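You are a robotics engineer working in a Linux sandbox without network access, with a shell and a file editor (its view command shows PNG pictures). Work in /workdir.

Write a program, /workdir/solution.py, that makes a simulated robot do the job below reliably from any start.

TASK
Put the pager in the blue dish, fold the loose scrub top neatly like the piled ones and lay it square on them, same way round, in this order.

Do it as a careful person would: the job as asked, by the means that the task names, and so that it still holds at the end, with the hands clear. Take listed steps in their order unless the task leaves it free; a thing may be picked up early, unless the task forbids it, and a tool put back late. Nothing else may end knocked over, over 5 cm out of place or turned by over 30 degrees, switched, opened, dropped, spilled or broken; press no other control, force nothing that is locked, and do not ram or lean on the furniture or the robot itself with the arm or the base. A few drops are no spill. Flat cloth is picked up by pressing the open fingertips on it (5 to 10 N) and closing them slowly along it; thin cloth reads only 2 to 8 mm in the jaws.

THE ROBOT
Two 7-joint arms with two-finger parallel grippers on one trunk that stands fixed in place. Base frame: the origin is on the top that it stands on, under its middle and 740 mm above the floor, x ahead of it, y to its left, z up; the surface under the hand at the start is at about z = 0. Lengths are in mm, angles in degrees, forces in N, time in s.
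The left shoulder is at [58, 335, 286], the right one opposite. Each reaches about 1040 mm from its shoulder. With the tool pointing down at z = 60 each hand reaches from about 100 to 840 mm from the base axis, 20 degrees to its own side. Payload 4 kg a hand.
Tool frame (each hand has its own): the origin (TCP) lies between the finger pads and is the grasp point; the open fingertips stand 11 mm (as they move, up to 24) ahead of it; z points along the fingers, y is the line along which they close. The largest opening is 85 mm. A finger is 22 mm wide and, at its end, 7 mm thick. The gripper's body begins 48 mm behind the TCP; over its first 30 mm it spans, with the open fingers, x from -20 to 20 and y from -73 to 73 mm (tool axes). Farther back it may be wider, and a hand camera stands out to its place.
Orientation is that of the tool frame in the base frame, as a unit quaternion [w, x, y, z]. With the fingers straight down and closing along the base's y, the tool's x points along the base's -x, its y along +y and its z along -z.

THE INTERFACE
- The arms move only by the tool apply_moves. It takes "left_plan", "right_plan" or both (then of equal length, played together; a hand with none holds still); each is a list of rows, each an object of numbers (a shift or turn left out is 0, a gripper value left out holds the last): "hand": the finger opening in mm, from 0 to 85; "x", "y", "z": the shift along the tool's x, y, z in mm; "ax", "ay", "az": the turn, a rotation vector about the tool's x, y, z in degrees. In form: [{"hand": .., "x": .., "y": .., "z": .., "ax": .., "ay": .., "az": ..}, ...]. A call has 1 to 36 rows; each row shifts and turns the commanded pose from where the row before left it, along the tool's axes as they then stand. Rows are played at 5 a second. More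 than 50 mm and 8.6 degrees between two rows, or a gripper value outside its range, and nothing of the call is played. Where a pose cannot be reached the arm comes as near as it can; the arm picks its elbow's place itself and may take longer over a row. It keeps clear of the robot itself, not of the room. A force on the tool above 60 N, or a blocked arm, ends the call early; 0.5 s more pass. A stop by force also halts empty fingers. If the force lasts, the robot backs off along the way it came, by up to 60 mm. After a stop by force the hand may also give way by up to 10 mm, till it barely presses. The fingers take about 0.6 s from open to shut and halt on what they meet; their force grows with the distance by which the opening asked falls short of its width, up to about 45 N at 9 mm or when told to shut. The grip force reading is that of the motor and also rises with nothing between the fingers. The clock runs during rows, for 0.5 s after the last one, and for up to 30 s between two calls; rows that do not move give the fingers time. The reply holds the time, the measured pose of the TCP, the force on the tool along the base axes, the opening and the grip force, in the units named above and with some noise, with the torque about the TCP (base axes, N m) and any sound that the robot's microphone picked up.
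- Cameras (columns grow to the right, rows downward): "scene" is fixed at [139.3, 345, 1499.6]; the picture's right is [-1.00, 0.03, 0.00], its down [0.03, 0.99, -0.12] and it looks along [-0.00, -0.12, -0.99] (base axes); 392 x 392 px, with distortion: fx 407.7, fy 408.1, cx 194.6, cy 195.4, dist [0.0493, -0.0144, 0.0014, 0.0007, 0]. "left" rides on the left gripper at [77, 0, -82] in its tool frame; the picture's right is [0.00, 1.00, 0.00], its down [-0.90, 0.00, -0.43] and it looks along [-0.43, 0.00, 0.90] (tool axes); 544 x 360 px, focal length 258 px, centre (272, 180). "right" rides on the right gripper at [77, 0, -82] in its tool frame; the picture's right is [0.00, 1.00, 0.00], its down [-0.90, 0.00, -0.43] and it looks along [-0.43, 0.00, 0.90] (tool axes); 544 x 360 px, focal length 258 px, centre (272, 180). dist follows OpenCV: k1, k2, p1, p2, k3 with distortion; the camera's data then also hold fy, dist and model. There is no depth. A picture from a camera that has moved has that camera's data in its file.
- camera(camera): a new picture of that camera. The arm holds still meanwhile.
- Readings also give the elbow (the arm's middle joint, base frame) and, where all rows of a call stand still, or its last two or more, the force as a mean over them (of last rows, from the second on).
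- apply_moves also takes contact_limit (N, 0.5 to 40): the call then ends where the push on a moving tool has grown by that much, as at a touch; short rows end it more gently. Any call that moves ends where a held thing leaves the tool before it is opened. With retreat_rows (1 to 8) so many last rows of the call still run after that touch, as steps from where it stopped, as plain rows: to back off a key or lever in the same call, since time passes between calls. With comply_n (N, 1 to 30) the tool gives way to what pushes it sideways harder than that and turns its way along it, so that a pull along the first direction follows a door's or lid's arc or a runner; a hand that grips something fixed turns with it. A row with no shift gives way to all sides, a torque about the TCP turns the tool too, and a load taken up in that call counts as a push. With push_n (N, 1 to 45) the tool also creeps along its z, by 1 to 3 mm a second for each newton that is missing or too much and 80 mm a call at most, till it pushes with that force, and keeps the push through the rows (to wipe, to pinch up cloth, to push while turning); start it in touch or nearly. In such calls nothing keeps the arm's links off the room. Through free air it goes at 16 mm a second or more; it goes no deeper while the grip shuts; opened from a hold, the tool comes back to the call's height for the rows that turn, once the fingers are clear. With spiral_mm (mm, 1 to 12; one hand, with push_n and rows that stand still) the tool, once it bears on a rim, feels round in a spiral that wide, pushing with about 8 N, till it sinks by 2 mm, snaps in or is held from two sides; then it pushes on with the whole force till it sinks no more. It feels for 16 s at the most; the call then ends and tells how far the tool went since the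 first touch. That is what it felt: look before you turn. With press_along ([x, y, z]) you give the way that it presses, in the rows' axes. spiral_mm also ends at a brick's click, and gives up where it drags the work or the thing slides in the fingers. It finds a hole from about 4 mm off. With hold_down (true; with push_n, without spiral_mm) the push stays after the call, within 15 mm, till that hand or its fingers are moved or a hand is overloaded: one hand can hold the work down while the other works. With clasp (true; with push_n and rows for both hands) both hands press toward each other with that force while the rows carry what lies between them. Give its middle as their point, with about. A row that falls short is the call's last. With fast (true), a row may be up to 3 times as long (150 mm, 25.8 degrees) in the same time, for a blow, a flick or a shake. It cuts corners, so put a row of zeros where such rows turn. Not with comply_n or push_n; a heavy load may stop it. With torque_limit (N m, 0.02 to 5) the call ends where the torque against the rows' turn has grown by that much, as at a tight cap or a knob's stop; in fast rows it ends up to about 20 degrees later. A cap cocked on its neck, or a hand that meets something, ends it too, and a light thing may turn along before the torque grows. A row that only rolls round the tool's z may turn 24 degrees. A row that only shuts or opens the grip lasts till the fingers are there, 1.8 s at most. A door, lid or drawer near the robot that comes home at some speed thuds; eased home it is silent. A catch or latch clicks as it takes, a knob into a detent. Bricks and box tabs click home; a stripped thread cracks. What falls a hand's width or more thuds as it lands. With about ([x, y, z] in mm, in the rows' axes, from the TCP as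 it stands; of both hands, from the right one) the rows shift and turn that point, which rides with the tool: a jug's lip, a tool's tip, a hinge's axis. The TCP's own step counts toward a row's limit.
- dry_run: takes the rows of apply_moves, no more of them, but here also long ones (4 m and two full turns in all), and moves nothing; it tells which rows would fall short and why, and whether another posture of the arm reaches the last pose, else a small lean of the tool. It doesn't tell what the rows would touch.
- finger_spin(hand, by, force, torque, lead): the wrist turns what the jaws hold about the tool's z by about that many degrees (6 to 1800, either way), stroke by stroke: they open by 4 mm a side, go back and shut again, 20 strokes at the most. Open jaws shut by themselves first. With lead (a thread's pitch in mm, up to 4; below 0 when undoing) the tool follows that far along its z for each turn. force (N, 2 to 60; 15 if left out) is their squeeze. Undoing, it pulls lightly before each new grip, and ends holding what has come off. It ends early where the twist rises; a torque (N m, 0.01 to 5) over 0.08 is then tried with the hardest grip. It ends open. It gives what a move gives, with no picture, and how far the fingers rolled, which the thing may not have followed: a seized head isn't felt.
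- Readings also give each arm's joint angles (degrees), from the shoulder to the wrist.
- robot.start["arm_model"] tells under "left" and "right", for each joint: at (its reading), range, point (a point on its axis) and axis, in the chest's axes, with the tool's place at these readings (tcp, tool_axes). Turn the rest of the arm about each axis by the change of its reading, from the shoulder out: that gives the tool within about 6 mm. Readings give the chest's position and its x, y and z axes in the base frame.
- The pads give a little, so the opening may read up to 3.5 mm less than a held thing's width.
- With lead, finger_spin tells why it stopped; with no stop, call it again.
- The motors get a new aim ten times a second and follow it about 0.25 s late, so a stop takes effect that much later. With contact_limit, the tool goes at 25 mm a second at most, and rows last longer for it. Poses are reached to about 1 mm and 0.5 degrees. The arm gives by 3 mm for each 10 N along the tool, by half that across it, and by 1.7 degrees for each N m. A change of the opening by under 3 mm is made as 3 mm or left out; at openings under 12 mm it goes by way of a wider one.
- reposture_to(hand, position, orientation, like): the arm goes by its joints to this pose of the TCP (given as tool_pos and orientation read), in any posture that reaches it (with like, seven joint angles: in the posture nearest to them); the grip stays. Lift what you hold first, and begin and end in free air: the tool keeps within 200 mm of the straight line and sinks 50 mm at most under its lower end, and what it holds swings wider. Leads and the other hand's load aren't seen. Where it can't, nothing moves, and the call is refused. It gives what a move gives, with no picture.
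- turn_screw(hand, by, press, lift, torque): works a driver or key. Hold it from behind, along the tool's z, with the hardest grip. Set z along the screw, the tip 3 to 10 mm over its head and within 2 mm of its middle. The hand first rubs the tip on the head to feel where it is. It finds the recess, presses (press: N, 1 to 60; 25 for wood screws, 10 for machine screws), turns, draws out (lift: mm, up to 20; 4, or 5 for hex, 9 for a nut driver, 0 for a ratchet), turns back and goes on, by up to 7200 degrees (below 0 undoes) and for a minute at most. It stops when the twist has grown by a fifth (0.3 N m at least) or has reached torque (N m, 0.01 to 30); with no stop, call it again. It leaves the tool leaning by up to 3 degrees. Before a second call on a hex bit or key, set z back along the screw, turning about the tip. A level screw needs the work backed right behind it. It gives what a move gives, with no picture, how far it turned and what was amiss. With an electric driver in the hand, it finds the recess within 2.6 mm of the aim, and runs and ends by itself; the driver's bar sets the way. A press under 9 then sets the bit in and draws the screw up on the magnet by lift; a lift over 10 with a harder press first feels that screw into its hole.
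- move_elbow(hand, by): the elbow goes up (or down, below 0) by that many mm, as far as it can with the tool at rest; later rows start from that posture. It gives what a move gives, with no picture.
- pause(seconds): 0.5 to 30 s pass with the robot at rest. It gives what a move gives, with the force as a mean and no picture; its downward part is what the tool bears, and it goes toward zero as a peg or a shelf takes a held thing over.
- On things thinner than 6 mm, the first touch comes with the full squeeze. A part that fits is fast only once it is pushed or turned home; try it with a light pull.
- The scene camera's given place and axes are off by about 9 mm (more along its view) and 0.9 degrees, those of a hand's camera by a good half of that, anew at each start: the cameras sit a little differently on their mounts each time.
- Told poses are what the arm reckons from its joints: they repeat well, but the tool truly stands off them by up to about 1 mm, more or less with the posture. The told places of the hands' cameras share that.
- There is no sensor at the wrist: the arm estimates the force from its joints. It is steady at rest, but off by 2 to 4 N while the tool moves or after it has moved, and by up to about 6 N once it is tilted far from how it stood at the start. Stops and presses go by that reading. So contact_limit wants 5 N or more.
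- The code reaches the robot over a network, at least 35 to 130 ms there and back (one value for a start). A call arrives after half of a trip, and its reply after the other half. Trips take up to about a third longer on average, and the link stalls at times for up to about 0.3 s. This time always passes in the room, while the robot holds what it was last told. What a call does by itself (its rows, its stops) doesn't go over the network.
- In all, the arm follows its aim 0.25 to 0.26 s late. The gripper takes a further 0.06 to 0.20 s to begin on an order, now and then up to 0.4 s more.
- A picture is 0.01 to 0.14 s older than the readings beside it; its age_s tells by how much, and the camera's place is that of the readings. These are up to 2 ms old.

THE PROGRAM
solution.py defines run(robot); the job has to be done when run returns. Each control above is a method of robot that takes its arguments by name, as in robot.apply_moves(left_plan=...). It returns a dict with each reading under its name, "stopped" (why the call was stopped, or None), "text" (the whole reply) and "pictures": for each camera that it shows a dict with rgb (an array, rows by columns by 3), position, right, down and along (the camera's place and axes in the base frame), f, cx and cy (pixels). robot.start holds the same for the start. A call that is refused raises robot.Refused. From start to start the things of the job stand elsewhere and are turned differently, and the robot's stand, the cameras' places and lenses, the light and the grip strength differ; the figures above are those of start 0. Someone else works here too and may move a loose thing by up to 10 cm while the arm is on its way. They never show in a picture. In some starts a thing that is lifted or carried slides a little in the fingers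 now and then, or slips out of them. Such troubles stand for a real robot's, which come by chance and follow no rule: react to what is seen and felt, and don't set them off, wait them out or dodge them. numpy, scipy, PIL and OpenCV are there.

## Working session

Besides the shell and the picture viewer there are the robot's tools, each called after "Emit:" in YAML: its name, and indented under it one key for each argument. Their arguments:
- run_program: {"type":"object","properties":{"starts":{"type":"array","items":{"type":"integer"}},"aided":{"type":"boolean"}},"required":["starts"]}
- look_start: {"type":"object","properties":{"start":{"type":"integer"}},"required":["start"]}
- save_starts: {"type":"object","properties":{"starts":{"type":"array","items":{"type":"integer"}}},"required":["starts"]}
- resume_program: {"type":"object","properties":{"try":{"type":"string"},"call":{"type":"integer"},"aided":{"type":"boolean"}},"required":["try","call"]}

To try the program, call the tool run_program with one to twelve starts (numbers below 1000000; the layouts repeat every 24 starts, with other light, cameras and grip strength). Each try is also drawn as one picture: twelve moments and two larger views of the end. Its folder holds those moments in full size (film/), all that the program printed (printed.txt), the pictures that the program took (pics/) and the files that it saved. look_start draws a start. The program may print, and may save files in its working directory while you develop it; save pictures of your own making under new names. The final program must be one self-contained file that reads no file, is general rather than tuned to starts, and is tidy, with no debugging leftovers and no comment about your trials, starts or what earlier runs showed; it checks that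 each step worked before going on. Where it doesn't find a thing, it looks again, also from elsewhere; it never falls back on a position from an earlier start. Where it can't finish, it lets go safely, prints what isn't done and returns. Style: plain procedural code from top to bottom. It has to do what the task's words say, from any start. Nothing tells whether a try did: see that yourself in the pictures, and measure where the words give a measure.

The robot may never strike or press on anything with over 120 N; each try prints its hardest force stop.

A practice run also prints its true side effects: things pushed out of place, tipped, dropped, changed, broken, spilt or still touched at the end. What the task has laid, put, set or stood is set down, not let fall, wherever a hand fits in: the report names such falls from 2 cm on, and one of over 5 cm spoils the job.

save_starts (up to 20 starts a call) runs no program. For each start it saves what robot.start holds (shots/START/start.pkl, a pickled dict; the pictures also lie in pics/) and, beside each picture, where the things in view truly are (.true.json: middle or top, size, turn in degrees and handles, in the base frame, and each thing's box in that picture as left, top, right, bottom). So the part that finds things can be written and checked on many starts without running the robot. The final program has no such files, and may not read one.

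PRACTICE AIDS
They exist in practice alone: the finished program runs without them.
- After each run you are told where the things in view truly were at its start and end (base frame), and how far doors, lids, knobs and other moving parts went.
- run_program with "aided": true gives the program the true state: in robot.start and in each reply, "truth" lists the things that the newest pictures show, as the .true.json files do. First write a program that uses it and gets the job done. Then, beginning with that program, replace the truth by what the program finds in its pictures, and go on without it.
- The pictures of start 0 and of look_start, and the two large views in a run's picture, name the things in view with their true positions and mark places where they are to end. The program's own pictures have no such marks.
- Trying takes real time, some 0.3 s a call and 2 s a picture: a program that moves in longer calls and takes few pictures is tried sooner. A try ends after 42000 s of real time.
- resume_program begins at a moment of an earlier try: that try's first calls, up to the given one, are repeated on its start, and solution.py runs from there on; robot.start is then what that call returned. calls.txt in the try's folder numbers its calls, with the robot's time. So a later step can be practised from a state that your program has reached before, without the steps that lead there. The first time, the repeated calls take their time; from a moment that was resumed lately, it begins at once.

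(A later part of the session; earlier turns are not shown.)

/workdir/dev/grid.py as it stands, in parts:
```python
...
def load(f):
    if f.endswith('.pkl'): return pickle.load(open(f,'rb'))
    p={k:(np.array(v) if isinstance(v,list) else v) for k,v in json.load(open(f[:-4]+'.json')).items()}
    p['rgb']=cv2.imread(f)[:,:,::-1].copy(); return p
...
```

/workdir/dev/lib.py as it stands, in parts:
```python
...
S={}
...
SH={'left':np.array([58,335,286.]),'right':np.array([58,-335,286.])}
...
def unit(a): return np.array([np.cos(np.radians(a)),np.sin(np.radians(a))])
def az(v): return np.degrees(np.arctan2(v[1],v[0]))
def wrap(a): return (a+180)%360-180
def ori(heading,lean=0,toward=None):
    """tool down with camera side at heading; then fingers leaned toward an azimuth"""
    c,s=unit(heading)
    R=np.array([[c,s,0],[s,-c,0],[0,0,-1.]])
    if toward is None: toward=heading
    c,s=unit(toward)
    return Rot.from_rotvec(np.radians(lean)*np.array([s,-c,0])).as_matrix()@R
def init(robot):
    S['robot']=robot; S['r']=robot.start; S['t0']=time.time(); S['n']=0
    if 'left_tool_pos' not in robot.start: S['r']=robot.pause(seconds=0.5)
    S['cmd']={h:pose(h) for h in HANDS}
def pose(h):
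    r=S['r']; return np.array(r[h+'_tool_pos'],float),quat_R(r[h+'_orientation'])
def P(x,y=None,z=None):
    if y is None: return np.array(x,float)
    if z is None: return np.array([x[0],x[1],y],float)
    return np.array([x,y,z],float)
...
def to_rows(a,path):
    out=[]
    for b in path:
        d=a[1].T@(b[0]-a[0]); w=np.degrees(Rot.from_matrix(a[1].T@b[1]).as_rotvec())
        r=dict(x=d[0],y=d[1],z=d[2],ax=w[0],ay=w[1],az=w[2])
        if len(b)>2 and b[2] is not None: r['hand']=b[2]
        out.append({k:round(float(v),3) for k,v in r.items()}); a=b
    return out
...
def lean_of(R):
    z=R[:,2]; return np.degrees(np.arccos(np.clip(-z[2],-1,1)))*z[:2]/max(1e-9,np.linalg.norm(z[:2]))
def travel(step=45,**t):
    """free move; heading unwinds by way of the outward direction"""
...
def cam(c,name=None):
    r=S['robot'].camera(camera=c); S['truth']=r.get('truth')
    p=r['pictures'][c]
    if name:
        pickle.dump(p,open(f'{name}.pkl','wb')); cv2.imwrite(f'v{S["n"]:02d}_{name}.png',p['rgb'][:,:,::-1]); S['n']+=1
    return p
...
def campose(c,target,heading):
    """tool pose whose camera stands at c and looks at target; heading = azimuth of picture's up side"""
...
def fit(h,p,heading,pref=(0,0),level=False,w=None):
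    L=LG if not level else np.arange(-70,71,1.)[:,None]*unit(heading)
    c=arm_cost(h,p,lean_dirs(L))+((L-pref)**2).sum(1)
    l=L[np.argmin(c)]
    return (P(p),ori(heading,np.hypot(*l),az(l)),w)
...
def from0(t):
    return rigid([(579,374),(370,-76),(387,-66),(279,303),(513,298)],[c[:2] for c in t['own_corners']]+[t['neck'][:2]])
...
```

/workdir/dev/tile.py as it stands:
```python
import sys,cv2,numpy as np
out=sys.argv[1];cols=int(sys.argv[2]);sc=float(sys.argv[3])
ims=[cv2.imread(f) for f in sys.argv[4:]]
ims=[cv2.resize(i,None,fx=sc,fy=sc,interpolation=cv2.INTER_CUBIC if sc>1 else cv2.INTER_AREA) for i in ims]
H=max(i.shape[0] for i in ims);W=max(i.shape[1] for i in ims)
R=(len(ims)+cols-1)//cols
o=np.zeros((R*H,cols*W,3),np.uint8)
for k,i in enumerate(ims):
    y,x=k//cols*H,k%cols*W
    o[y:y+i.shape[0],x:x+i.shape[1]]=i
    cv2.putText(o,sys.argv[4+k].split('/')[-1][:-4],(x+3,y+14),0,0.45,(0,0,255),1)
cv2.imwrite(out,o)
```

View /workdir/dev/t.png

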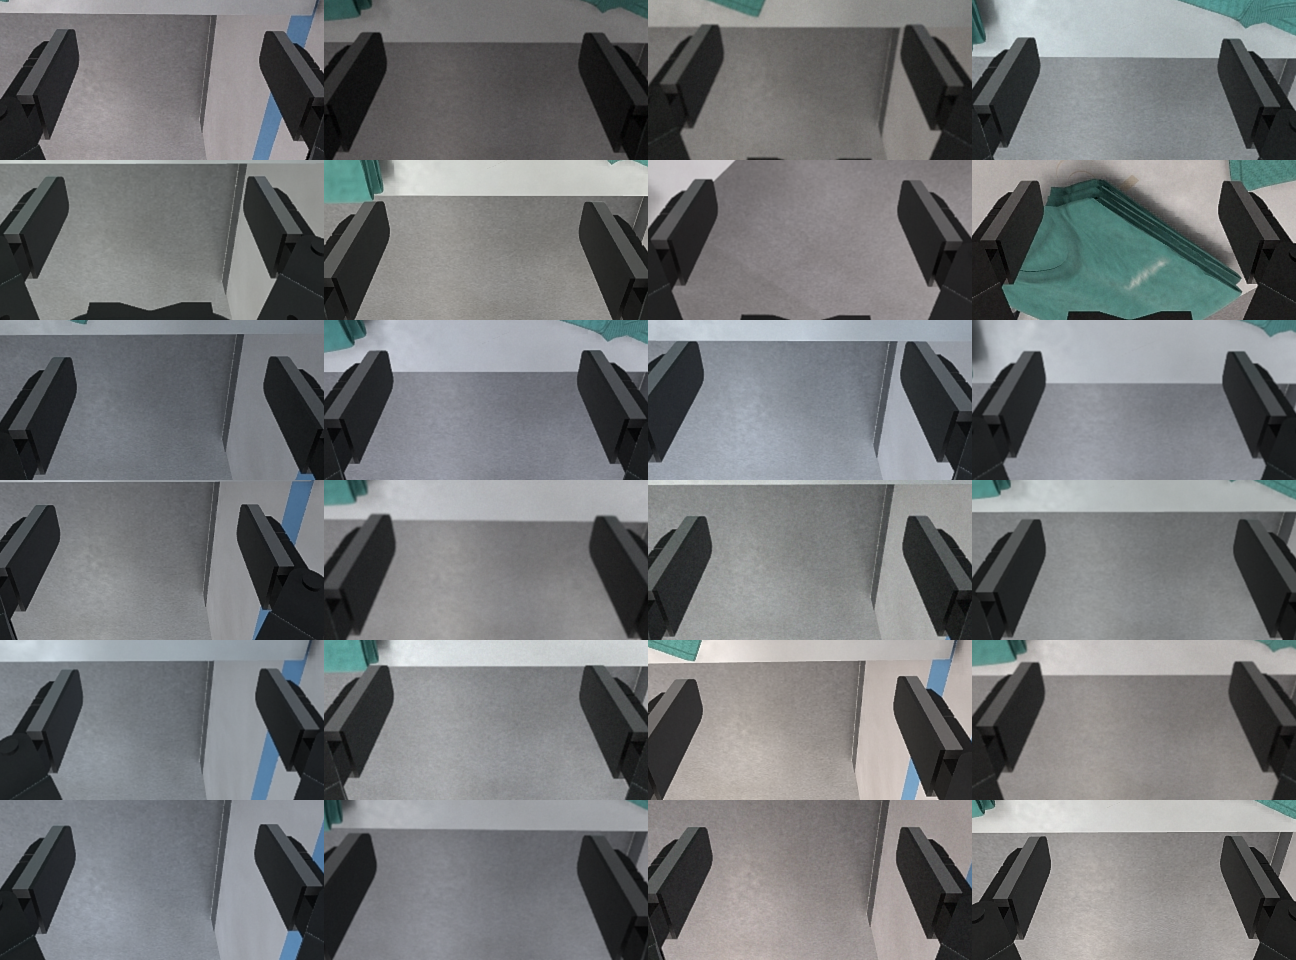

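```bash
cd /workdir; cat > solution.py <<'EOF'
import sys; sys.path.insert(0,'/workdir/dev')
from lib import *
import json
def run(robot):
    init(robot); T={}; shots={}
    def shot(c,name):
        p=cam(c); p['tool']=pose(c); p['width']=S['r'][c+'_width']; p['hand']=c; p['truth']=S['truth']; shots[name]=p
        for t in S['truth']: T[t['name']+(str(int(t['centre'][2])) if t['name'].startswith('folded') else '')]=t
    travel(left=(P(380,330,450),ori(0)),right=(P(380,-330,450),ori(0)))
    travel(left=(P(400,300,610),ori(0,6)),right=(P(400,-300,610),ori(0,6))); shot('left','surveyL'); shot('right','surveyR')
    shots['scene']=cam('scene')
    d=robot.dry_run(left_plan=to_rows(pose('left'),[(P(64,-157,300),ori(-60)),(P(64,-157,24),ori(-60))])); print({k:v for k,v in d.items() if k!='pictures'})
    def view(h,xy,z,height,name,hd=None):
        xy=np.array(xy[:2],float); hd=az(xy-SH[h][:2]) if hd is None else hd
        p,R=campose(P(xy-25*unit(hd),z+height),P(xy-25*unit(hd),z),hd)
        f=fit(h,p,hd,pref=lean_of(R)); travel(**{h:f}); shot(h,name)
    pl=T['folded teal scrub top49']; view('right',pl['centre'],59,400,'pile',wrap(2*pl['yaw']-60)/2+30)
    view('right',T['pager']['centre'],20,250,'pager')
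    travel(right=(P(400,-400,350),ori(0)))
    view('left',T['teal scrub top']['centre'],5,480,'top')
    m,a=from0(T['teal scrub top']); view('left',m((472,108)),3,260,'shoulder')
    view('left',T['dish']['top'] if 'top' in T['dish'] else T['dish']['centre'],20,330,'dish')
    pickle.dump((shots,T),open('shots.pk','wb'))
EOF
```

```text
(no output)
```

Emit:
run_program:
  starts: [192,29,30,32,34,36,38,46,75,39,40,43]
  aided: true

```text
start 192: the program crashed; ended at 7 s after 6 calls; force stops 0; side effects: none; picture: runs/021_start192/film.png
truly, at the start (base frame, mm): pager middle [153.0, -58.0, 10.0], turned 83.0 degrees; dish top [181.0, 627.0, 4.0], turned 62.0 degrees; teal scrub top middle [327.0, 242.0, 7.0], its own corners (two of the hem, then the upper outer ends) [[578.0, 374.0, 2.0], [370.0, -76.0, 2.0], [387.0, -66.0, 5.0], [279.0, 303.0, 9.0]], the middle of its top edge [513.0, 298.0, 6.0], 49% lying open; blue dish middle [181.0, 627.0, 13.0], turned 62.0 degrees; folded teal scrub top middle [349.0, -310.0, 49.0], turned 95.0 degrees
truly, at the end (base frame, mm): pager middle [153.0, -58.0, 10.0], turned 83.0 degrees; dish top [181.0, 627.0, 4.0], turned 62.0 degrees; teal scrub top middle [327.0, 242.0, 7.0], its own corners (two of the hem, then the upper outer ends) [[578.0, 374.0, 2.0], [370.0, -76.0, 2.0], [387.0, -66.0, 5.0], [279.0, 303.0, 9.0]], the middle of its top edge [513.0, 298.0, 6.0], 49% lying open
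   SHORT left 49.7 1.6 [-1.8, 6.4, -7.0, 51.9, 1.4, 117.5, -4.4]
   SHORT right 51.0 1.8 [26.9, 5.8, 28.3, 53.2, -2.9, 117.5, 0.1]
{'stopped': None, 'text': 'every row is in reach', 'every row is in reach': '', 'truth': [{'name': 'pager', 'centre': [153.0, -58.0, 10.0], 'size': [72.0, 46.0, 20.0], 'yaw': 83.0, 'tilt': 0, 'foot_top_z': [0.0, 20.0]}, {'name': 'dish', 'top': [181.0, 627.0, 4.0], 'size': [104.0, 144.0], 'yaw': 62.0}, {'name': 'teal scrub top', 'centre': [327.0, 242.0, 7.0], 'corners': [[578.0, 374.0, 2.0], [238.0, 491.0, 24.0], [125.0, 45.0, 10.0], [368.0, -84.0, 3.0]], 'top_z': 48.0, 'own_corners': [[578.0, 374.0, 2.0], [370.0, -76.0, 2.0], [387.0, -66.0, 5.0], [279.0, 303.0, 9.0]], 'lies_open': 0.49, 'neck': [513.0, 298.0, 6.0]}]}
Traceback (most recent call last):
  File "solution.py", line 17, in run
    pl=T['folded teal scrub top49']; view('right',pl['centre'],59,400,'pile',wrap(2*pl['yaw']-60)/2+30)
       ~^^^^^^^^^^^^^^^^^^^^^^^^^^^
KeyError: 'folded teal scrub top49'

start 29: the program crashed; ended at 8 s after 6 calls; force stops 0; side effects: none; picture: runs/021_start29/film.png
truly, at the start (base frame, mm): pager middle [109.0, -15.0, 10.0], turned 80.0 degrees; dish top [390.0, 648.0, 4.0], turned 68.0 degrees; teal scrub top middle [298.0, 258.0, 7.0], its own corners (two of the hem, then the upper outer ends) [[549.0, 391.0, 2.0], [341.0, -59.0, 2.0], [358.0, -48.0, 5.0], [250.0, 320.0, 9.0]], the middle of its top edge [484.0, 315.0, 6.0], 49% lying open; blue dish middle [390.0, 648.0, 13.0], turned 68.0 degrees; folded teal scrub top middle [382.0, -334.0, 49.0], turned 86.0 degrees; folded teal scrub top middle [372.0, -325.0, 29.0], turned 87.0 degrees
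truly, at the end (base frame, mm): pager middle [109.0, -15.0, 10.0], turned 80.0 degrees; dish top [390.0, 648.0, 4.0], turned 68.0 degrees; teal scrub top middle [298.0, 258.0, 7.0], its own corners (two of the hem, then the upper outer ends) [[549.0, 391.0, 2.0], [341.0, -59.0, 2.0], [358.0, -48.0, 5.0], [250.0, 320.0, 9.0]], the middle of its top edge [484.0, 315.0, 6.0], 49% lying open
   SHORT left 50.1 1.9 [6.4, 6.1, 3.8, 52.0, -0.3, 117.7, -2.5]
   SHORT right 51.6 1.9 [24.8, 5.9, 25.8, 53.2, -2.5, 117.4, -0.3]
{'stopped': None, 'text': 'every row is in reach', 'every row is in reach': '', 'truth': [{'name': 'pager', 'centre': [109.0, -15.0, 10.0], 'size': [72.0, 46.0, 20.0], 'yaw': 80.0, 'tilt': 0, 'foot_top_z': [0.0, 20.0]}, {'name': 'dish', 'top': [390.0, 648.0, 4.0], 'size': [104.0, 144.0], 'yaw': 68.0}, {'name': 'teal scrub top', 'centre': [298.0, 258.0, 7.0], 'corners': [[549.0, 391.0, 2.0], [216.0, 511.0, 14.0], [97.0, 61.0, 10.0], [340.0, -67.0, 3.0]], 'top_z': 48.0, 'own_corners': [[549.0, 391.0, 2.0], [341.0, -59.0, 2.0], [358.0, -48.0, 5.0], [250.0, 320.0, 9.0]], 'lies_open': 0.49, 'neck': [484.0, 315.0, 6.0]}]}
Traceback (most recent call last):
  File "solution.py", line 17, in run
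    pl=T['folded teal scrub top49']; view('right',pl['centre'],59,400,'pile',wrap(2*pl['yaw']-60)/2+30)
       ~^^^^^^^^^^^^^^^^^^^^^^^^^^^
KeyError: 'folded teal scrub top49'

start 30: the program crashed; ended at 8 s after 6 calls; force stops 0; side effects: none; picture: runs/021_start30/film.png
truly, at the start (base frame, mm): pager middle [127.0, -61.0, 10.0], turned 81.0 degrees; dish top [180.0, 608.0, 4.0], turned 120.0 degrees; teal scrub top middle [301.0, 279.0, 7.0], its own corners (two of the hem, then the upper outer ends) [[549.0, 418.0, 2.0], [353.0, -38.0, 2.0], [370.0, -26.0, 5.0], [251.0, 339.0, 9.0]], the middle of its top edge [485.0, 340.0, 6.0], 49% lying open; blue dish middle [180.0, 608.0, 13.0], turned 120.0 degrees; folded teal scrub top middle [358.0, -327.0, 49.0], turned 92.0 degrees; folded teal scrub top middle [349.0, -325.0, 29.0], turned 93.0 degrees; folded teal scrub top middle [343.0, -328.0, 9.0], turned 90.0 degrees
truly, at the end (base frame, mm): pager middle [127.0, -61.0, 10.0], turned 81.0 degrees; dish top [180.0, 608.0, 4.0], turned 120.0 degrees; teal scrub top middle [301.0, 279.0, 7.0], its own corners (two of the hem, then the upper outer ends) [[549.0, 418.0, 2.0], [353.0, -38.0, 2.0], [370.0, -26.0, 5.0], [251.0, 339.0, 9.0]], the middle of its top edge [485.0, 340.0, 6.0], 49% lying open
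   SHORT left 50.2 1.6 [0.3, 6.1, -3.8, 52.2, 0.6, 117.2, -4.0]
   SHORT right 50.6 1.7 [25.6, 5.6, 26.6, 53.3, -2.5, 117.3, -0.5]
{'stopped': None, 'text': 'every row is in reach', 'every row is in reach': '', 'truth': [{'name': 'pager', 'centre': [127.0, -61.0, 10.0], 'size': [72.0, 46.0, 20.0], 'yaw': 81.0, 'tilt': 0, 'foot_top_z': [0.0, 20.0]}, {'name': 'dish', 'top': [180.0, 608.0, 4.0], 'size': [104.0, 144.0], 'yaw': 120.0}, {'name': 'teal scrub top', 'centre': [301.0, 279.0, 7.0], 'corners': [[549.0, 418.0, 2.0], [204.0, 526.0, 24.0], [105.0, 76.0, 10.0], [352.0, -45.0, 3.0]], 'top_z': 48.0, 'own_corners': [[549.0, 418.0, 2.0], [353.0, -38.0, 2.0], [370.0, -26.0, 5.0], [251.0, 339.0, 9.0]], 'lies_open': 0.49, 'neck': [485.0, 340.0, 6.0]}]}
Traceback (most recent call last):
  File "solution.py", line 17, in run
    pl=T['folded teal scrub top49']; view('right',pl['centre'],59,400,'pile',wrap(2*pl['yaw']-60)/2+30)
       ~^^^^^^^^^^^^^^^^^^^^^^^^^^^
KeyError: 'folded teal scrub top49'

start 32: the program crashed; ended at 9 s after 6 calls; force stops 0; side effects: none; picture: runs/021_start32/film.png
truly, at the start (base frame, mm): pager middle [64.0, -101.0, 10.0], turned -114.0 degrees; dish top [273.0, 624.0, 4.0], turned 103.0 degrees; teal scrub top middle [282.0, 264.0, 7.0], its own corners (two of the hem, then the upper outer ends) [[532.0, 401.0, 2.0], [331.0, -53.0, 2.0], [347.0, -42.0, 5.0], [233.0, 325.0, 9.0]], the middle of its top edge [467.0, 324.0, 6.0], 49% lying open; blue dish middle [273.0, 624.0, 13.0], turned 103.0 degrees; folded teal scrub top middle [398.0, -302.0, 49.0], turned 90.0 degrees; folded teal scrub top middle [388.0, -298.0, 29.0], turned 91.0 degrees; folded teal scrub top middle [381.0, -301.0, 9.0], turned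 89.0 degrees
truly, at the end (base frame, mm): pager middle [64.0, -101.0, 10.0], turned -114.0 degrees; dish top [273.0, 624.0, 4.0], turned 103.0 degrees; teal scrub top middle [282.0, 264.0, 7.0], its own corners (two of the hem, then the upper outer ends) [[532.0, 401.0, 2.0], [331.0, -53.0, 2.0], [347.0, -42.0, 5.0], [233.0, 325.0, 9.0]], the middle of its top edge [467.0, 324.0, 6.0], 49% lying open
   SHORT left 49.0 1.5 [6.8, 5.8, 4.3, 52.2, -0.5, 117.4, -3.0]
   SHORT right 50.6 2.1 [10.3, 6.2, 8.2, 52.2, -0.6, 117.8, -2.6]
{'stopped': None, 'text': 'every row is in reach', 'every row is in reach': '', 'truth': [{'name': 'pager', 'centre': [64.0, -101.0, 10.0], 'size': [72.0, 46.0, 20.0], 'yaw': -114.0, 'tilt': 0, 'foot_top_z': [0.0, 20.0]}, {'name': 'dish', 'top': [273.0, 624.0, 4.0], 'size': [104.0, 144.0], 'yaw': 103.0}, {'name': 'teal scrub top', 'centre': [282.0, 264.0, 7.0], 'corners': [[532.0, 401.0, 2.0], [189.0, 512.0, 24.0], [84.0, 64.0, 10.0], [329.0, -60.0, 3.0]], 'top_z': 48.0, 'own_corners': [[532.0, 401.0, 2.0], [331.0, -53.0, 2.0], [347.0, -42.0, 5.0], [233.0, 325.0, 9.0]], 'lies_open': 0.49, 'neck': [467.0, 324.0, 6.0]}]}
Traceback (most recent call last):
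  File "solution.py", line 17, in run
    pl=T['folded teal scrub top49']; view('right',pl['centre'],59,400,'pile',wrap(2*pl['yaw']-60)/2+30)
       ~^^^^^^^^^^^^^^^^^^^^^^^^^^^
KeyError: 'folded teal scrub top49'

start 34: the program crashed; ended at 9 s after 6 calls; force stops 0; side effects: none; picture: runs/021_start34/film.png
truly, at the start (base frame, mm): pager middle [166.0, -141.0, 10.0], turned 131.0 degrees; dish top [308.0, 608.0, 4.0], turned 52.0 degrees; teal scrub top middle [313.0, 275.0, 7.0], its own corners (two of the hem, then the upper outer ends) [[568.0, 400.0, 2.0], [346.0, -44.0, 2.0], [363.0, -33.0, 5.0], [267.0, 338.0, 9.0]], the middle of its top edge [500.0, 326.0, 6.0], 49% lying open; blue dish middle [308.0, 608.0, 13.0], turned 52.0 degrees
truly, at the end (base frame, mm): pager middle [166.0, -141.0, 10.0], turned 131.0 degrees; dish top [308.0, 608.0, 4.0], turned 52.0 degrees; teal scrub top middle [313.0, 275.0, 7.0], its own corners (two of the hem, then the upper outer ends) [[568.0, 400.0, 2.0], [346.0, -44.0, 2.0], [363.0, -33.0, 5.0], [267.0, 338.0, 9.0]], the middle of its top edge [500.0, 326.0, 6.0], 49% lying open
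   SHORT left 50.9 1.6 [-12.7, 6.9, -20.9, 51.8, 3.6, 117.5, -6.2]
   SHORT right 50.9 1.9 [6.8, 6.1, 4.0, 52.3, -0.1, 117.5, -3.0]
{'stopped': None, 'text': 'every row is in reach', 'every row is in reach': '', 'truth': [{'name': 'pager', 'centre': [166.0, -141.0, 10.0], 'size': [72.0, 46.0, 20.0], 'yaw': 131.0, 'tilt': 0, 'foot_top_z': [0.0, 20.0]}, {'name': 'dish', 'top': [308.0, 608.0, 4.0], 'size': [104.0, 144.0], 'yaw': 52.0}, {'name': 'teal scrub top', 'centre': [313.0, 275.0, 7.0], 'corners': [[568.0, 400.0, 2.0], [231.0, 527.0, 24.0], [105.0, 84.0, 10.0], [344.0, -51.0, 3.0]], 'top_z': 48.0, 'own_corners': [[568.0, 400.0, 2.0], [346.0, -44.0, 2.0], [363.0, -33.0, 5.0], [267.0, 338.0, 9.0]], 'lies_open': 0.49, 'neck': [500.0, 326.0, 6.0]}]}
Traceback (most recent call last):
  File "solution.py", line 17, in run
    pl=T['folded teal scrub top49']; view('right',pl['centre'],59,400,'pile',wrap(2*pl['yaw']-60)/2+30)
       ~^^^^^^^^^^^^^^^^^^^^^^^^^^^
KeyError: 'folded teal scrub top49'

start 36: the program crashed; ended at 8 s after 6 calls; force stops 0; side effects: none; picture: runs/021_start36/film.png
truly, at the start (base frame, mm): pager middle [103.0, -17.0, 10.0], turned 86.0 degrees; dish top [224.0, 629.0, 4.0], turned 100.0 degrees; teal scrub top middle [308.0, 284.0, 7.0], its own corners (two of the hem, then the upper outer ends) [[557.0, 420.0, 2.0], [355.0, -33.0, 2.0], [372.0, -22.0, 5.0], [258.0, 345.0, 9.0]], the middle of its top edge [492.0, 343.0, 6.0], 48% lying open; blue dish middle [224.0, 629.0, 13.0], turned 100.0 degrees; folded teal scrub top middle [394.0, -320.0, 49.0], turned 90.0 degrees; folded teal scrub top middle [385.0, -316.0, 29.0], turned 91.0 degrees; folded teal scrub top middle [378.0, -319.0, 9.0], turned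 88.0 degrees
truly, at the end (base frame, mm): pager middle [103.0, -17.0, 10.0], turned 86.0 degrees; dish top [224.0, 629.0, 4.0], turned 100.0 degrees; teal scrub top middle [308.0, 284.0, 7.0], its own corners (two of the hem, then the upper outer ends) [[557.0, 420.0, 2.0], [355.0, -33.0, 2.0], [372.0, -22.0, 5.0], [258.0, 345.0, 9.0]], the middle of its top edge [492.0, 343.0, 6.0], 48% lying open
   SHORT left 50.2 2.0 [2.0, 6.4, -1.7, 51.8, 0.4, 117.8, -3.4]
   SHORT right 50.5 1.9 [32.0, 6.0, 35.5, 53.1, -4.2, 117.8, 1.4]
{'stopped': None, 'text': 'every row is in reach', 'every row is in reach': '', 'truth': [{'name': 'pager', 'centre': [103.0, -17.0, 10.0], 'size': [72.0, 46.0, 20.0], 'yaw': 86.0, 'tilt': 0, 'foot_top_z': [0.0, 20.0]}, {'name': 'dish', 'top': [224.0, 629.0, 4.0], 'size': [104.0, 144.0], 'yaw': 100.0}, {'name': 'teal scrub top', 'centre': [308.0, 284.0, 7.0], 'corners': [[557.0, 420.0, 2.0], [214.0, 532.0, 24.0], [109.0, 84.0, 10.0], [354.0, -40.0, 3.0]], 'top_z': 48.0, 'own_corners': [[557.0, 420.0, 2.0], [355.0, -33.0, 2.0], [372.0, -22.0, 5.0], [258.0, 345.0, 9.0]], 'lies_open': 0.48, 'neck': [492.0, 343.0, 6.0]}]}
Traceback (most recent call last):
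  File "solution.py", line 17, in run
    pl=T['folded teal scrub top49']; view('right',pl['centre'],59,400,'pile',wrap(2*pl['yaw']-60)/2+30)
       ~^^^^^^^^^^^^^^^^^^^^^^^^^^^
KeyError: 'folded teal scrub top49'

start 38: the program crashed; ended at 7 s after 6 calls; force stops 0; side effects: none; picture: runs/021_start38/film.png
truly, at the start (base frame, mm): pager middle [136.0, -50.0, 10.0], turned 125.0 degrees; dish top [347.0, 670.0, 4.0], turned 58.0 degrees; teal scrub top middle [326.0, 270.0, 7.0], its own corners (two of the hem, then the upper outer ends) [[574.0, 408.0, 2.0], [377.0, -47.0, 2.0], [393.0, -36.0, 5.0], [277.0, 330.0, 9.0]], the middle of its top edge [511.0, 331.0, 6.0], 49% lying open; blue dish middle [347.0, 670.0, 13.0], turned 58.0 degrees; folded teal scrub top middle [337.0, -324.0, 49.0], turned 92.0 degrees; folded teal scrub top middle [328.0, -322.0, 29.0], turned 93.0 degrees
truly, at the end (base frame, mm): pager middle [136.0, -50.0, 10.0], turned 125.0 degrees; dish top [347.0, 670.0, 4.0], turned 58.0 degrees; teal scrub top middle [326.0, 270.0, 7.0], its own corners (two of the hem, then the upper outer ends) [[574.0, 408.0, 2.0], [377.0, -47.0, 2.0], [393.0, -36.0, 5.0], [277.0, 330.0, 9.0]], the middle of its top edge [511.0, 331.0, 6.0], 49% lying open
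   SHORT left 50.0 1.8 [6.6, 6.1, 3.9, 52.1, -0.4, 117.6, -3.1]
   SHORT right 50.3 1.8 [28.7, 5.7, 30.6, 53.2, -3.1, 117.4, 0.1]
{'stopped': None, 'text': 'every row is in reach', 'every row is in reach': '', 'truth': [{'name': 'pager', 'centre': [136.0, -50.0, 10.0], 'size': [72.0, 46.0, 20.0], 'yaw': 125.0, 'tilt': 0, 'foot_top_z': [0.0, 20.0]}, {'name': 'dish', 'top': [347.0, 670.0, 4.0], 'size': [104.0, 144.0], 'yaw': 58.0}, {'name': 'teal scrub top', 'centre': [326.0, 270.0, 7.0], 'corners': [[574.0, 408.0, 2.0], [231.0, 517.0, 24.0], [129.0, 68.0, 10.0], [375.0, -54.0, 3.0]], 'top_z': 48.0, 'own_corners': [[574.0, 408.0, 2.0], [377.0, -47.0, 2.0], [393.0, -36.0, 5.0], [277.0, 330.0, 9.0]], 'lies_open': 0.49, 'neck': [511.0, 331.0, 6.0]}]}
Traceback (most recent call last):
  File "solution.py", line 17, in run
    pl=T['folded teal scrub top49']; view('right',pl['centre'],59,400,'pile',wrap(2*pl['yaw']-60)/2+30)
       ~^^^^^^^^^^^^^^^^^^^^^^^^^^^
KeyError: 'folded teal scrub top49'

start 46: the program crashed; ended at 7 s after 6 calls; force stops 0; side effects: none; picture: runs/021_start46/film.png
truly, at the start (base frame, mm): pager middle [78.0, -157.0, 10.0], turned -135.0 degrees; dish top [421.0, 606.0, 4.0], turned 59.0 degrees; teal scrub top middle [327.0, 241.0, 7.0], its own corners (two of the hem, then the upper outer ends) [[579.0, 374.0, 2.0], [370.0, -76.0, 2.0], [387.0, -66.0, 5.0], [279.0, 303.0, 9.0]], the middle of its top edge [513.0, 298.0, 6.0], 49% lying open; blue dish middle [421.0, 606.0, 13.0], turned 59.0 degrees; folded teal scrub top middle [400.0, -301.0, 49.0], turned 90.0 degrees; folded teal scrub top middle [391.0, -297.0, 29.0], turned 91.0 degrees
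truly, at the end (base frame, mm): pager middle [78.0, -157.0, 10.0], turned -135.0 degrees; dish top [421.0, 606.0, 4.0], turned 59.0 degrees; teal scrub top middle [327.0, 241.0, 7.0], its own corners (two of the hem, then the upper outer ends) [[579.0, 374.0, 2.0], [370.0, -76.0, 2.0], [387.0, -66.0, 5.0], [279.0, 303.0, 9.0]], the middle of its top edge [513.0, 298.0, 6.0], 49% lying open
   SHORT left 48.3 1.5 [-0.4, 6.2, -5.4, 51.7, 1.3, 117.6, -4.2]
   SHORT right 51.6 1.9 [27.4, 5.9, 29.3, 53.3, -3.3, 117.4, 0.1]
{'stopped': None, 'text': 'every row is in reach', 'every row is in reach': '', 'truth': [{'name': 'pager', 'centre': [78.0, -157.0, 10.0], 'size': [72.0, 46.0, 20.0], 'yaw': -135.0, 'tilt': 0, 'foot_top_z': [0.0, 20.0]}, {'name': 'dish', 'top': [421.0, 606.0, 4.0], 'size': [104.0, 144.0], 'yaw': 59.0}, {'name': 'teal scrub top', 'centre': [327.0, 241.0, 7.0], 'corners': [[579.0, 374.0, 2.0], [238.0, 491.0, 24.0], [125.0, 44.0, 10.0], [368.0, -84.0, 3.0]], 'top_z': 48.0, 'own_corners': [[579.0, 374.0, 2.0], [370.0, -76.0, 2.0], [387.0, -66.0, 5.0], [279.0, 303.0, 9.0]], 'lies_open': 0.49, 'neck': [513.0, 298.0, 6.0]}]}
Traceback (most recent call last):
  File "solution.py", line 17, in run
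    pl=T['folded teal scrub top49']; view('right',pl['centre'],59,400,'pile',wrap(2*pl['yaw']-60)/2+30)
       ~^^^^^^^^^^^^^^^^^^^^^^^^^^^
KeyError: 'folded teal scrub top49'

start 75: the program crashed; ended at 8 s after 6 calls; force stops 0; side effects: none; picture: runs/021_start75/film.png
truly, at the start (base frame, mm): pager middle [439.0, -435.0, 10.0], turned -171.0 degrees; dish top [124.0, 208.0, 4.0], turned 150.0 degrees; teal scrub top middle [343.0, -93.0, 7.0], its own corners (two of the hem, then the upper outer ends) [[428.0, 178.0, 2.0], [598.0, -287.0, 2.0], [603.0, -268.0, 5.0], [266.0, -83.0, 9.0]], the middle of its top edge [435.0, 78.0, 6.0], 49% lying open; folded teal scrub top middle [775.0, -483.0, 49.0], turned 141.0 degrees; folded teal scrub top middle [770.0, -492.0, 29.0], turned 142.0 degrees; folded teal scrub top middle [769.0, -498.0, 9.0], turned 139.0 degrees; blue dish middle [124.0, 208.0, 13.0], turned 150.0 degrees
truly, at the end (base frame, mm): pager middle [439.0, -435.0, 10.0], turned -171.0 degrees; dish top [124.0, 208.0, 4.0], turned 150.0 degrees; teal scrub top middle [343.0, -93.0, 7.0], its own corners (two of the hem, then the upper outer ends) [[428.0, 178.0, 2.0], [598.0, -287.0, 2.0], [603.0, -268.0, 5.0], [266.0, -83.0, 9.0]], the middle of its top edge [435.0, 78.0, 6.0], 49% lying open
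   SHORT left 50.9 2.0 [6.4, 6.2, 3.5, 52.2, -0.3, 117.7, -2.9]
   SHORT right 49.1 1.7 [6.0, 6.0, 2.6, 52.0, 0.3, 117.6, -3.6]
{'stopped': None, 'text': 'every row is in reach', 'every row is in reach': '', 'truth': [{'name': 'pager', 'centre': [439.0, -435.0, 10.0], 'size': [72.0, 46.0, 20.0], 'yaw': -171.0, 'tilt': 0, 'foot_top_z': [0.0, 20.0]}, {'name': 'dish', 'top': [124.0, 208.0, 4.0], 'size': [104.0, 144.0], 'yaw': 150.0}, {'name': 'teal scrub top', 'centre': [343.0, -93.0, 7.0], 'corners': [[428.0, 178.0, 2.0], [104.0, 20.0, 24.0], [340.0, -375.0, 10.0], [603.0, -294.0, 3.0]], 'top_z': 48.0, 'own_corners': [[428.0, 178.0, 2.0], [598.0, -287.0, 2.0], [603.0, -268.0, 5.0], [266.0, -83.0, 9.0]], 'lies_open': 0.49, 'neck': [435.0, 78.0, 6.0]}]}
Traceback (most recent call last):
  File "solution.py", line 17, in run
    pl=T['folded teal scrub top49']; view('right',pl['centre'],59,400,'pile',wrap(2*pl['yaw']-60)/2+30)
       ~^^^^^^^^^^^^^^^^^^^^^^^^^^^
KeyError: 'folded teal scrub top49'

start 39: the program crashed; ended at 7 s after 6 calls; force stops 0; side effects: none; picture: runs/021_start39/film.png
truly, at the start (base frame, mm): pager middle [455.0, -462.0, 10.0], turned -171.0 degrees; dish top [127.0, 195.0, 4.0], turned 138.0 degrees; teal scrub top middle [319.0, -69.0, 7.0], its own corners (two of the hem, then the upper outer ends) [[405.0, 202.0, 2.0], [573.0, -264.0, 2.0], [578.0, -245.0, 5.0], [242.0, -59.0, 9.0]], the middle of its top edge [412.0, 102.0, 6.0], 49% lying open; folded teal scrub top middle [725.0, -490.0, 49.0], turned 149.0 degrees; folded teal scrub top middle [715.0, -492.0, 29.0], turned 150.0 degrees; folded teal scrub top middle [719.0, -503.0, 9.0], turned 147.0 degrees
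truly, at the end (base frame, mm): pager middle [455.0, -462.0, 10.0], turned -171.0 degrees; dish top [127.0, 195.0, 4.0], turned 138.0 degrees; teal scrub top middle [319.0, -69.0, 7.0], its own corners (two of the hem, then the upper outer ends) [[405.0, 202.0, 2.0], [573.0, -264.0, 2.0], [578.0, -245.0, 5.0], [242.0, -59.0, 9.0]], the middle of its top edge [412.0, 102.0, 6.0], 49% lying open
   SHORT left 50.1 1.8 [6.0, 6.1, 2.8, 52.1, 0.0, 117.6, -3.2]
   SHORT right 51.2 1.6 [32.3, 5.8, 35.8, 53.5, -4.0, 117.5, 1.2]
{'stopped': None, 'text': 'every row is in reach', 'every row is in reach': '', 'truth': [{'name': 'pager', 'centre': [455.0, -462.0, 10.0], 'size': [72.0, 46.0, 20.0], 'yaw': -171.0, 'tilt': 0, 'foot_top_z': [0.0, 20.0]}, {'name': 'dish', 'top': [127.0, 195.0, 4.0], 'size': [104.0, 144.0], 'yaw': 138.0}, {'name': 'teal scrub top', 'centre': [319.0, -69.0, 7.0], 'corners': [[405.0, 202.0, 2.0], [80.0, 46.0, 24.0], [315.0, -351.0, 10.0], [577.0, -271.0, 3.0]], 'top_z': 48.0, 'own_corners': [[405.0, 202.0, 2.0], [573.0, -264.0, 2.0], [578.0, -245.0, 5.0], [242.0, -59.0, 9.0]], 'lies_open': 0.49, 'neck': [412.0, 102.0, 6.0]}]}
Traceback (most recent call last):
  File "solution.py", line 17, in run
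    pl=T['folded teal scrub top49']; view('right',pl['centre'],59,400,'pile',wrap(2*pl['yaw']-60)/2+30)
       ~^^^^^^^^^^^^^^^^^^^^^^^^^^^
KeyError: 'folded teal scrub top49'

start 40: the program crashed; ended at 8 s after 6 calls; force stops 0; side effects: none; picture: runs/021_start40/film.png
truly, at the start (base frame, mm): pager middle [467.0, -475.0, 10.0], turned 148.0 degrees; dish top [76.0, 154.0, 4.0], turned 146.0 degrees; teal scrub top middle [306.0, -88.0, 7.0], its own corners (two of the hem, then the upper outer ends) [[390.0, 183.0, 2.0], [561.0, -282.0, 2.0], [565.0, -263.0, 5.0], [228.0, -79.0, 9.0]], the middle of its top edge [397.0, 83.0, 6.0], 49% lying open; folded teal scrub top middle [765.0, -453.0, 49.0], turned 144.0 degrees; folded teal scrub top middle [758.0, -459.0, 29.0], turned 145.0 degrees; folded teal scrub top middle [762.0, -469.0, 9.0], turned 142.0 degrees
truly, at the end (base frame, mm): pager middle [467.0, -475.0, 10.0], turned 148.0 degrees; dish top [76.0, 154.0, 4.0], turned 146.0 degrees; teal scrub top middle [306.0, -88.0, 7.0], its own corners (two of the hem, then the upper outer ends) [[390.0, 183.0, 2.0], [561.0, -282.0, 2.0], [565.0, -263.0, 5.0], [228.0, -79.0, 9.0]], the middle of its top edge [397.0, 83.0, 6.0], 49% lying open
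   SHORT left 48.0 1.1 [9.8, 5.6, 7.4, 52.3, -0.5, 117.3, -2.7]
   SHORT right 49.7 1.8 [7.8, 6.0, 5.5, 52.2, -0.5, 117.5, -2.6]
{'stopped': None, 'text': 'every row is in reach', 'every row is in reach': '', 'truth': [{'name': 'pager', 'centre': [467.0, -475.0, 10.0], 'size': [72.0, 46.0, 20.0], 'yaw': 148.0, 'tilt': 0, 'foot_top_z': [0.0, 20.0]}, {'name': 'dish', 'top': [76.0, 154.0, 4.0], 'size': [104.0, 144.0], 'yaw': 146.0}, {'name': 'teal scrub top', 'centre': [306.0, -88.0, 7.0], 'corners': [[390.0, 183.0, 2.0], [69.0, 33.0, 14.0], [303.0, -370.0, 10.0], [565.0, -289.0, 3.0]], 'top_z': 48.0, 'own_corners': [[390.0, 183.0, 2.0], [561.0, -282.0, 2.0], [565.0, -263.0, 5.0], [228.0, -79.0, 9.0]], 'lies_open': 0.49, 'neck': [397.0, 83.0, 6.0]}]}
Traceback (most recent call last):
  File "solution.py", line 17, in run
    pl=T['folded teal scrub top49']; view('right',pl['centre'],59,400,'pile',wrap(2*pl['yaw']-60)/2+30)
       ~^^^^^^^^^^^^^^^^^^^^^^^^^^^
KeyError: 'folded teal scrub top49'

start 43: the program crashed; ended at 7 s after 6 calls; force stops 0; side effects: none; picture: runs/021_start43/film.png
truly, at the start (base frame, mm): pager middle [428.0, -456.0, 10.0], turned 155.0 degrees; dish top [46.0, 163.0, 4.0], turned 144.0 degrees; teal scrub top middle [305.0, -89.0, 7.0], its own corners (two of the hem, then the upper outer ends) [[371.0, 188.0, 2.0], [573.0, -265.0, 2.0], [575.0, -245.0, 5.0], [227.0, -84.0, 9.0]], the middle of its top edge [385.0, 89.0, 6.0], 49% lying open; folded teal scrub top middle [751.0, -486.0, 49.0], turned 151.0 degrees; folded teal scrub top middle [740.0, -487.0, 29.0], turned 152.0 degrees; folded teal scrub top middle [744.0, -497.0, 9.0], turned 149.0 degrees
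truly, at the end (base frame, mm): pager middle [428.0, -456.0, 10.0], turned 155.0 degrees; dish top [46.0, 163.0, 4.0], turned 144.0 degrees; teal scrub top middle [305.0, -89.0, 7.0], its own corners (two of the hem, then the upper outer ends) [[371.0, 188.0, 2.0], [573.0, -265.0, 2.0], [575.0, -245.0, 5.0], [227.0, -84.0, 9.0]], the middle of its top edge [385.0, 89.0, 6.0], 49% lying open
   SHORT left 47.7 1.3 [7.3, 5.9, 3.6, 51.9, 0.4, 117.6, -3.5]
   SHORT right 52.7 2.2 [37.8, 6.4, 43.0, 53.7, -4.9, 117.6, 2.4]
{'stopped': None, 'text': 'every row is in reach', 'every row is in reach': '', 'truth': [{'name': 'pager', 'centre': [428.0, -456.0, 10.0], 'size': [72.0, 46.0, 20.0], 'yaw': 155.0, 'tilt': 0, 'foot_top_z': [0.0, 20.0]}, {'name': 'dish', 'top': [46.0, 163.0, 4.0], 'size': [104.0, 144.0], 'yaw': 144.0}, {'name': 'teal scrub top', 'centre': [305.0, -89.0, 7.0], 'corners': [[371.0, 188.0, 2.0], [58.0, 8.0, 24.0], [321.0, -370.0, 10.0], [577.0, -271.0, 3.0]], 'top_z': 48.0, 'own_corners': [[371.0, 188.0, 2.0], [573.0, -265.0, 2.0], [575.0, -245.0, 5.0], [227.0, -84.0, 9.0]], 'lies_open': 0.49, 'neck': [385.0, 89.0, 6.0]}]}
Traceback (most recent call last):
  File "solution.py", line 17, in run
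    pl=T['folded teal scrub top49']; view('right',pl['centre'],59,400,'pile',wrap(2*pl['yaw']-60)/2+30)
       ~^^^^^^^^^^^^^^^^^^^^^^^^^^^
KeyError: 'folded teal scrub top49'
```

```bash
cd /workdir
ls runs/021_start192/pics; python3 dev/tile.py dev/t.png 3 0.9 runs/021_start{192,46,43}/pics/*left.png runs/021_start{192,46,43}/pics/*right.png; python3 -c "
import pickle
st=pickle.load(open('shots/0/start.pkl','rb')); print(st['arm_model']['left'])"
```

```text
000_left.json
000_left.png
000_right.json
000_right.png
000_scene.json
000_scene.png
004_left.json
004_left.png
005_right.json
005_right.png
006_scene.json
006_scene.png
{'at': [-22.3, 25.72, 24.27, 80.13, -10.58, 76.45, -132.94], 'range': [[-175.0, 175.0], [-126.0, 126.0], [-175.0, 175.0], [2.0, 145.0], [-175.0, 175.0], [-117.0, 117.0], [-175.0, 175.0]], 'point': [[60.0, 330.0, -128.3], [58.0, 335.0, 0.0], [140.0, 375.5, 189.6], [228.9, 405.7, 378.0], [371.6, 549.2, 327.8], [442.1, 624.3, 302.8], [442.1, 624.0, 135.4]], 'axis': [[0.0, 0.0, -1.0], [-0.3795, 0.9252, 0.0], [0.4016, 0.1647, 0.9009], [-0.6886, 0.7029, 0.1784], [0.6637, 0.71, -0.2353], [-0.7305, 0.6829, 0.0], [-0.0008, -0.0009, -1.0]], 'slides': [False, False, False, False, False, False, False], 'tcp': [442.0, 623.9, -6.7], 'tool_axes': [[-1.0, 0.0022, 0.0008], [0.0022, 1.0, -0.0009], [-0.0008, -0.0009, -1.0]]}
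```

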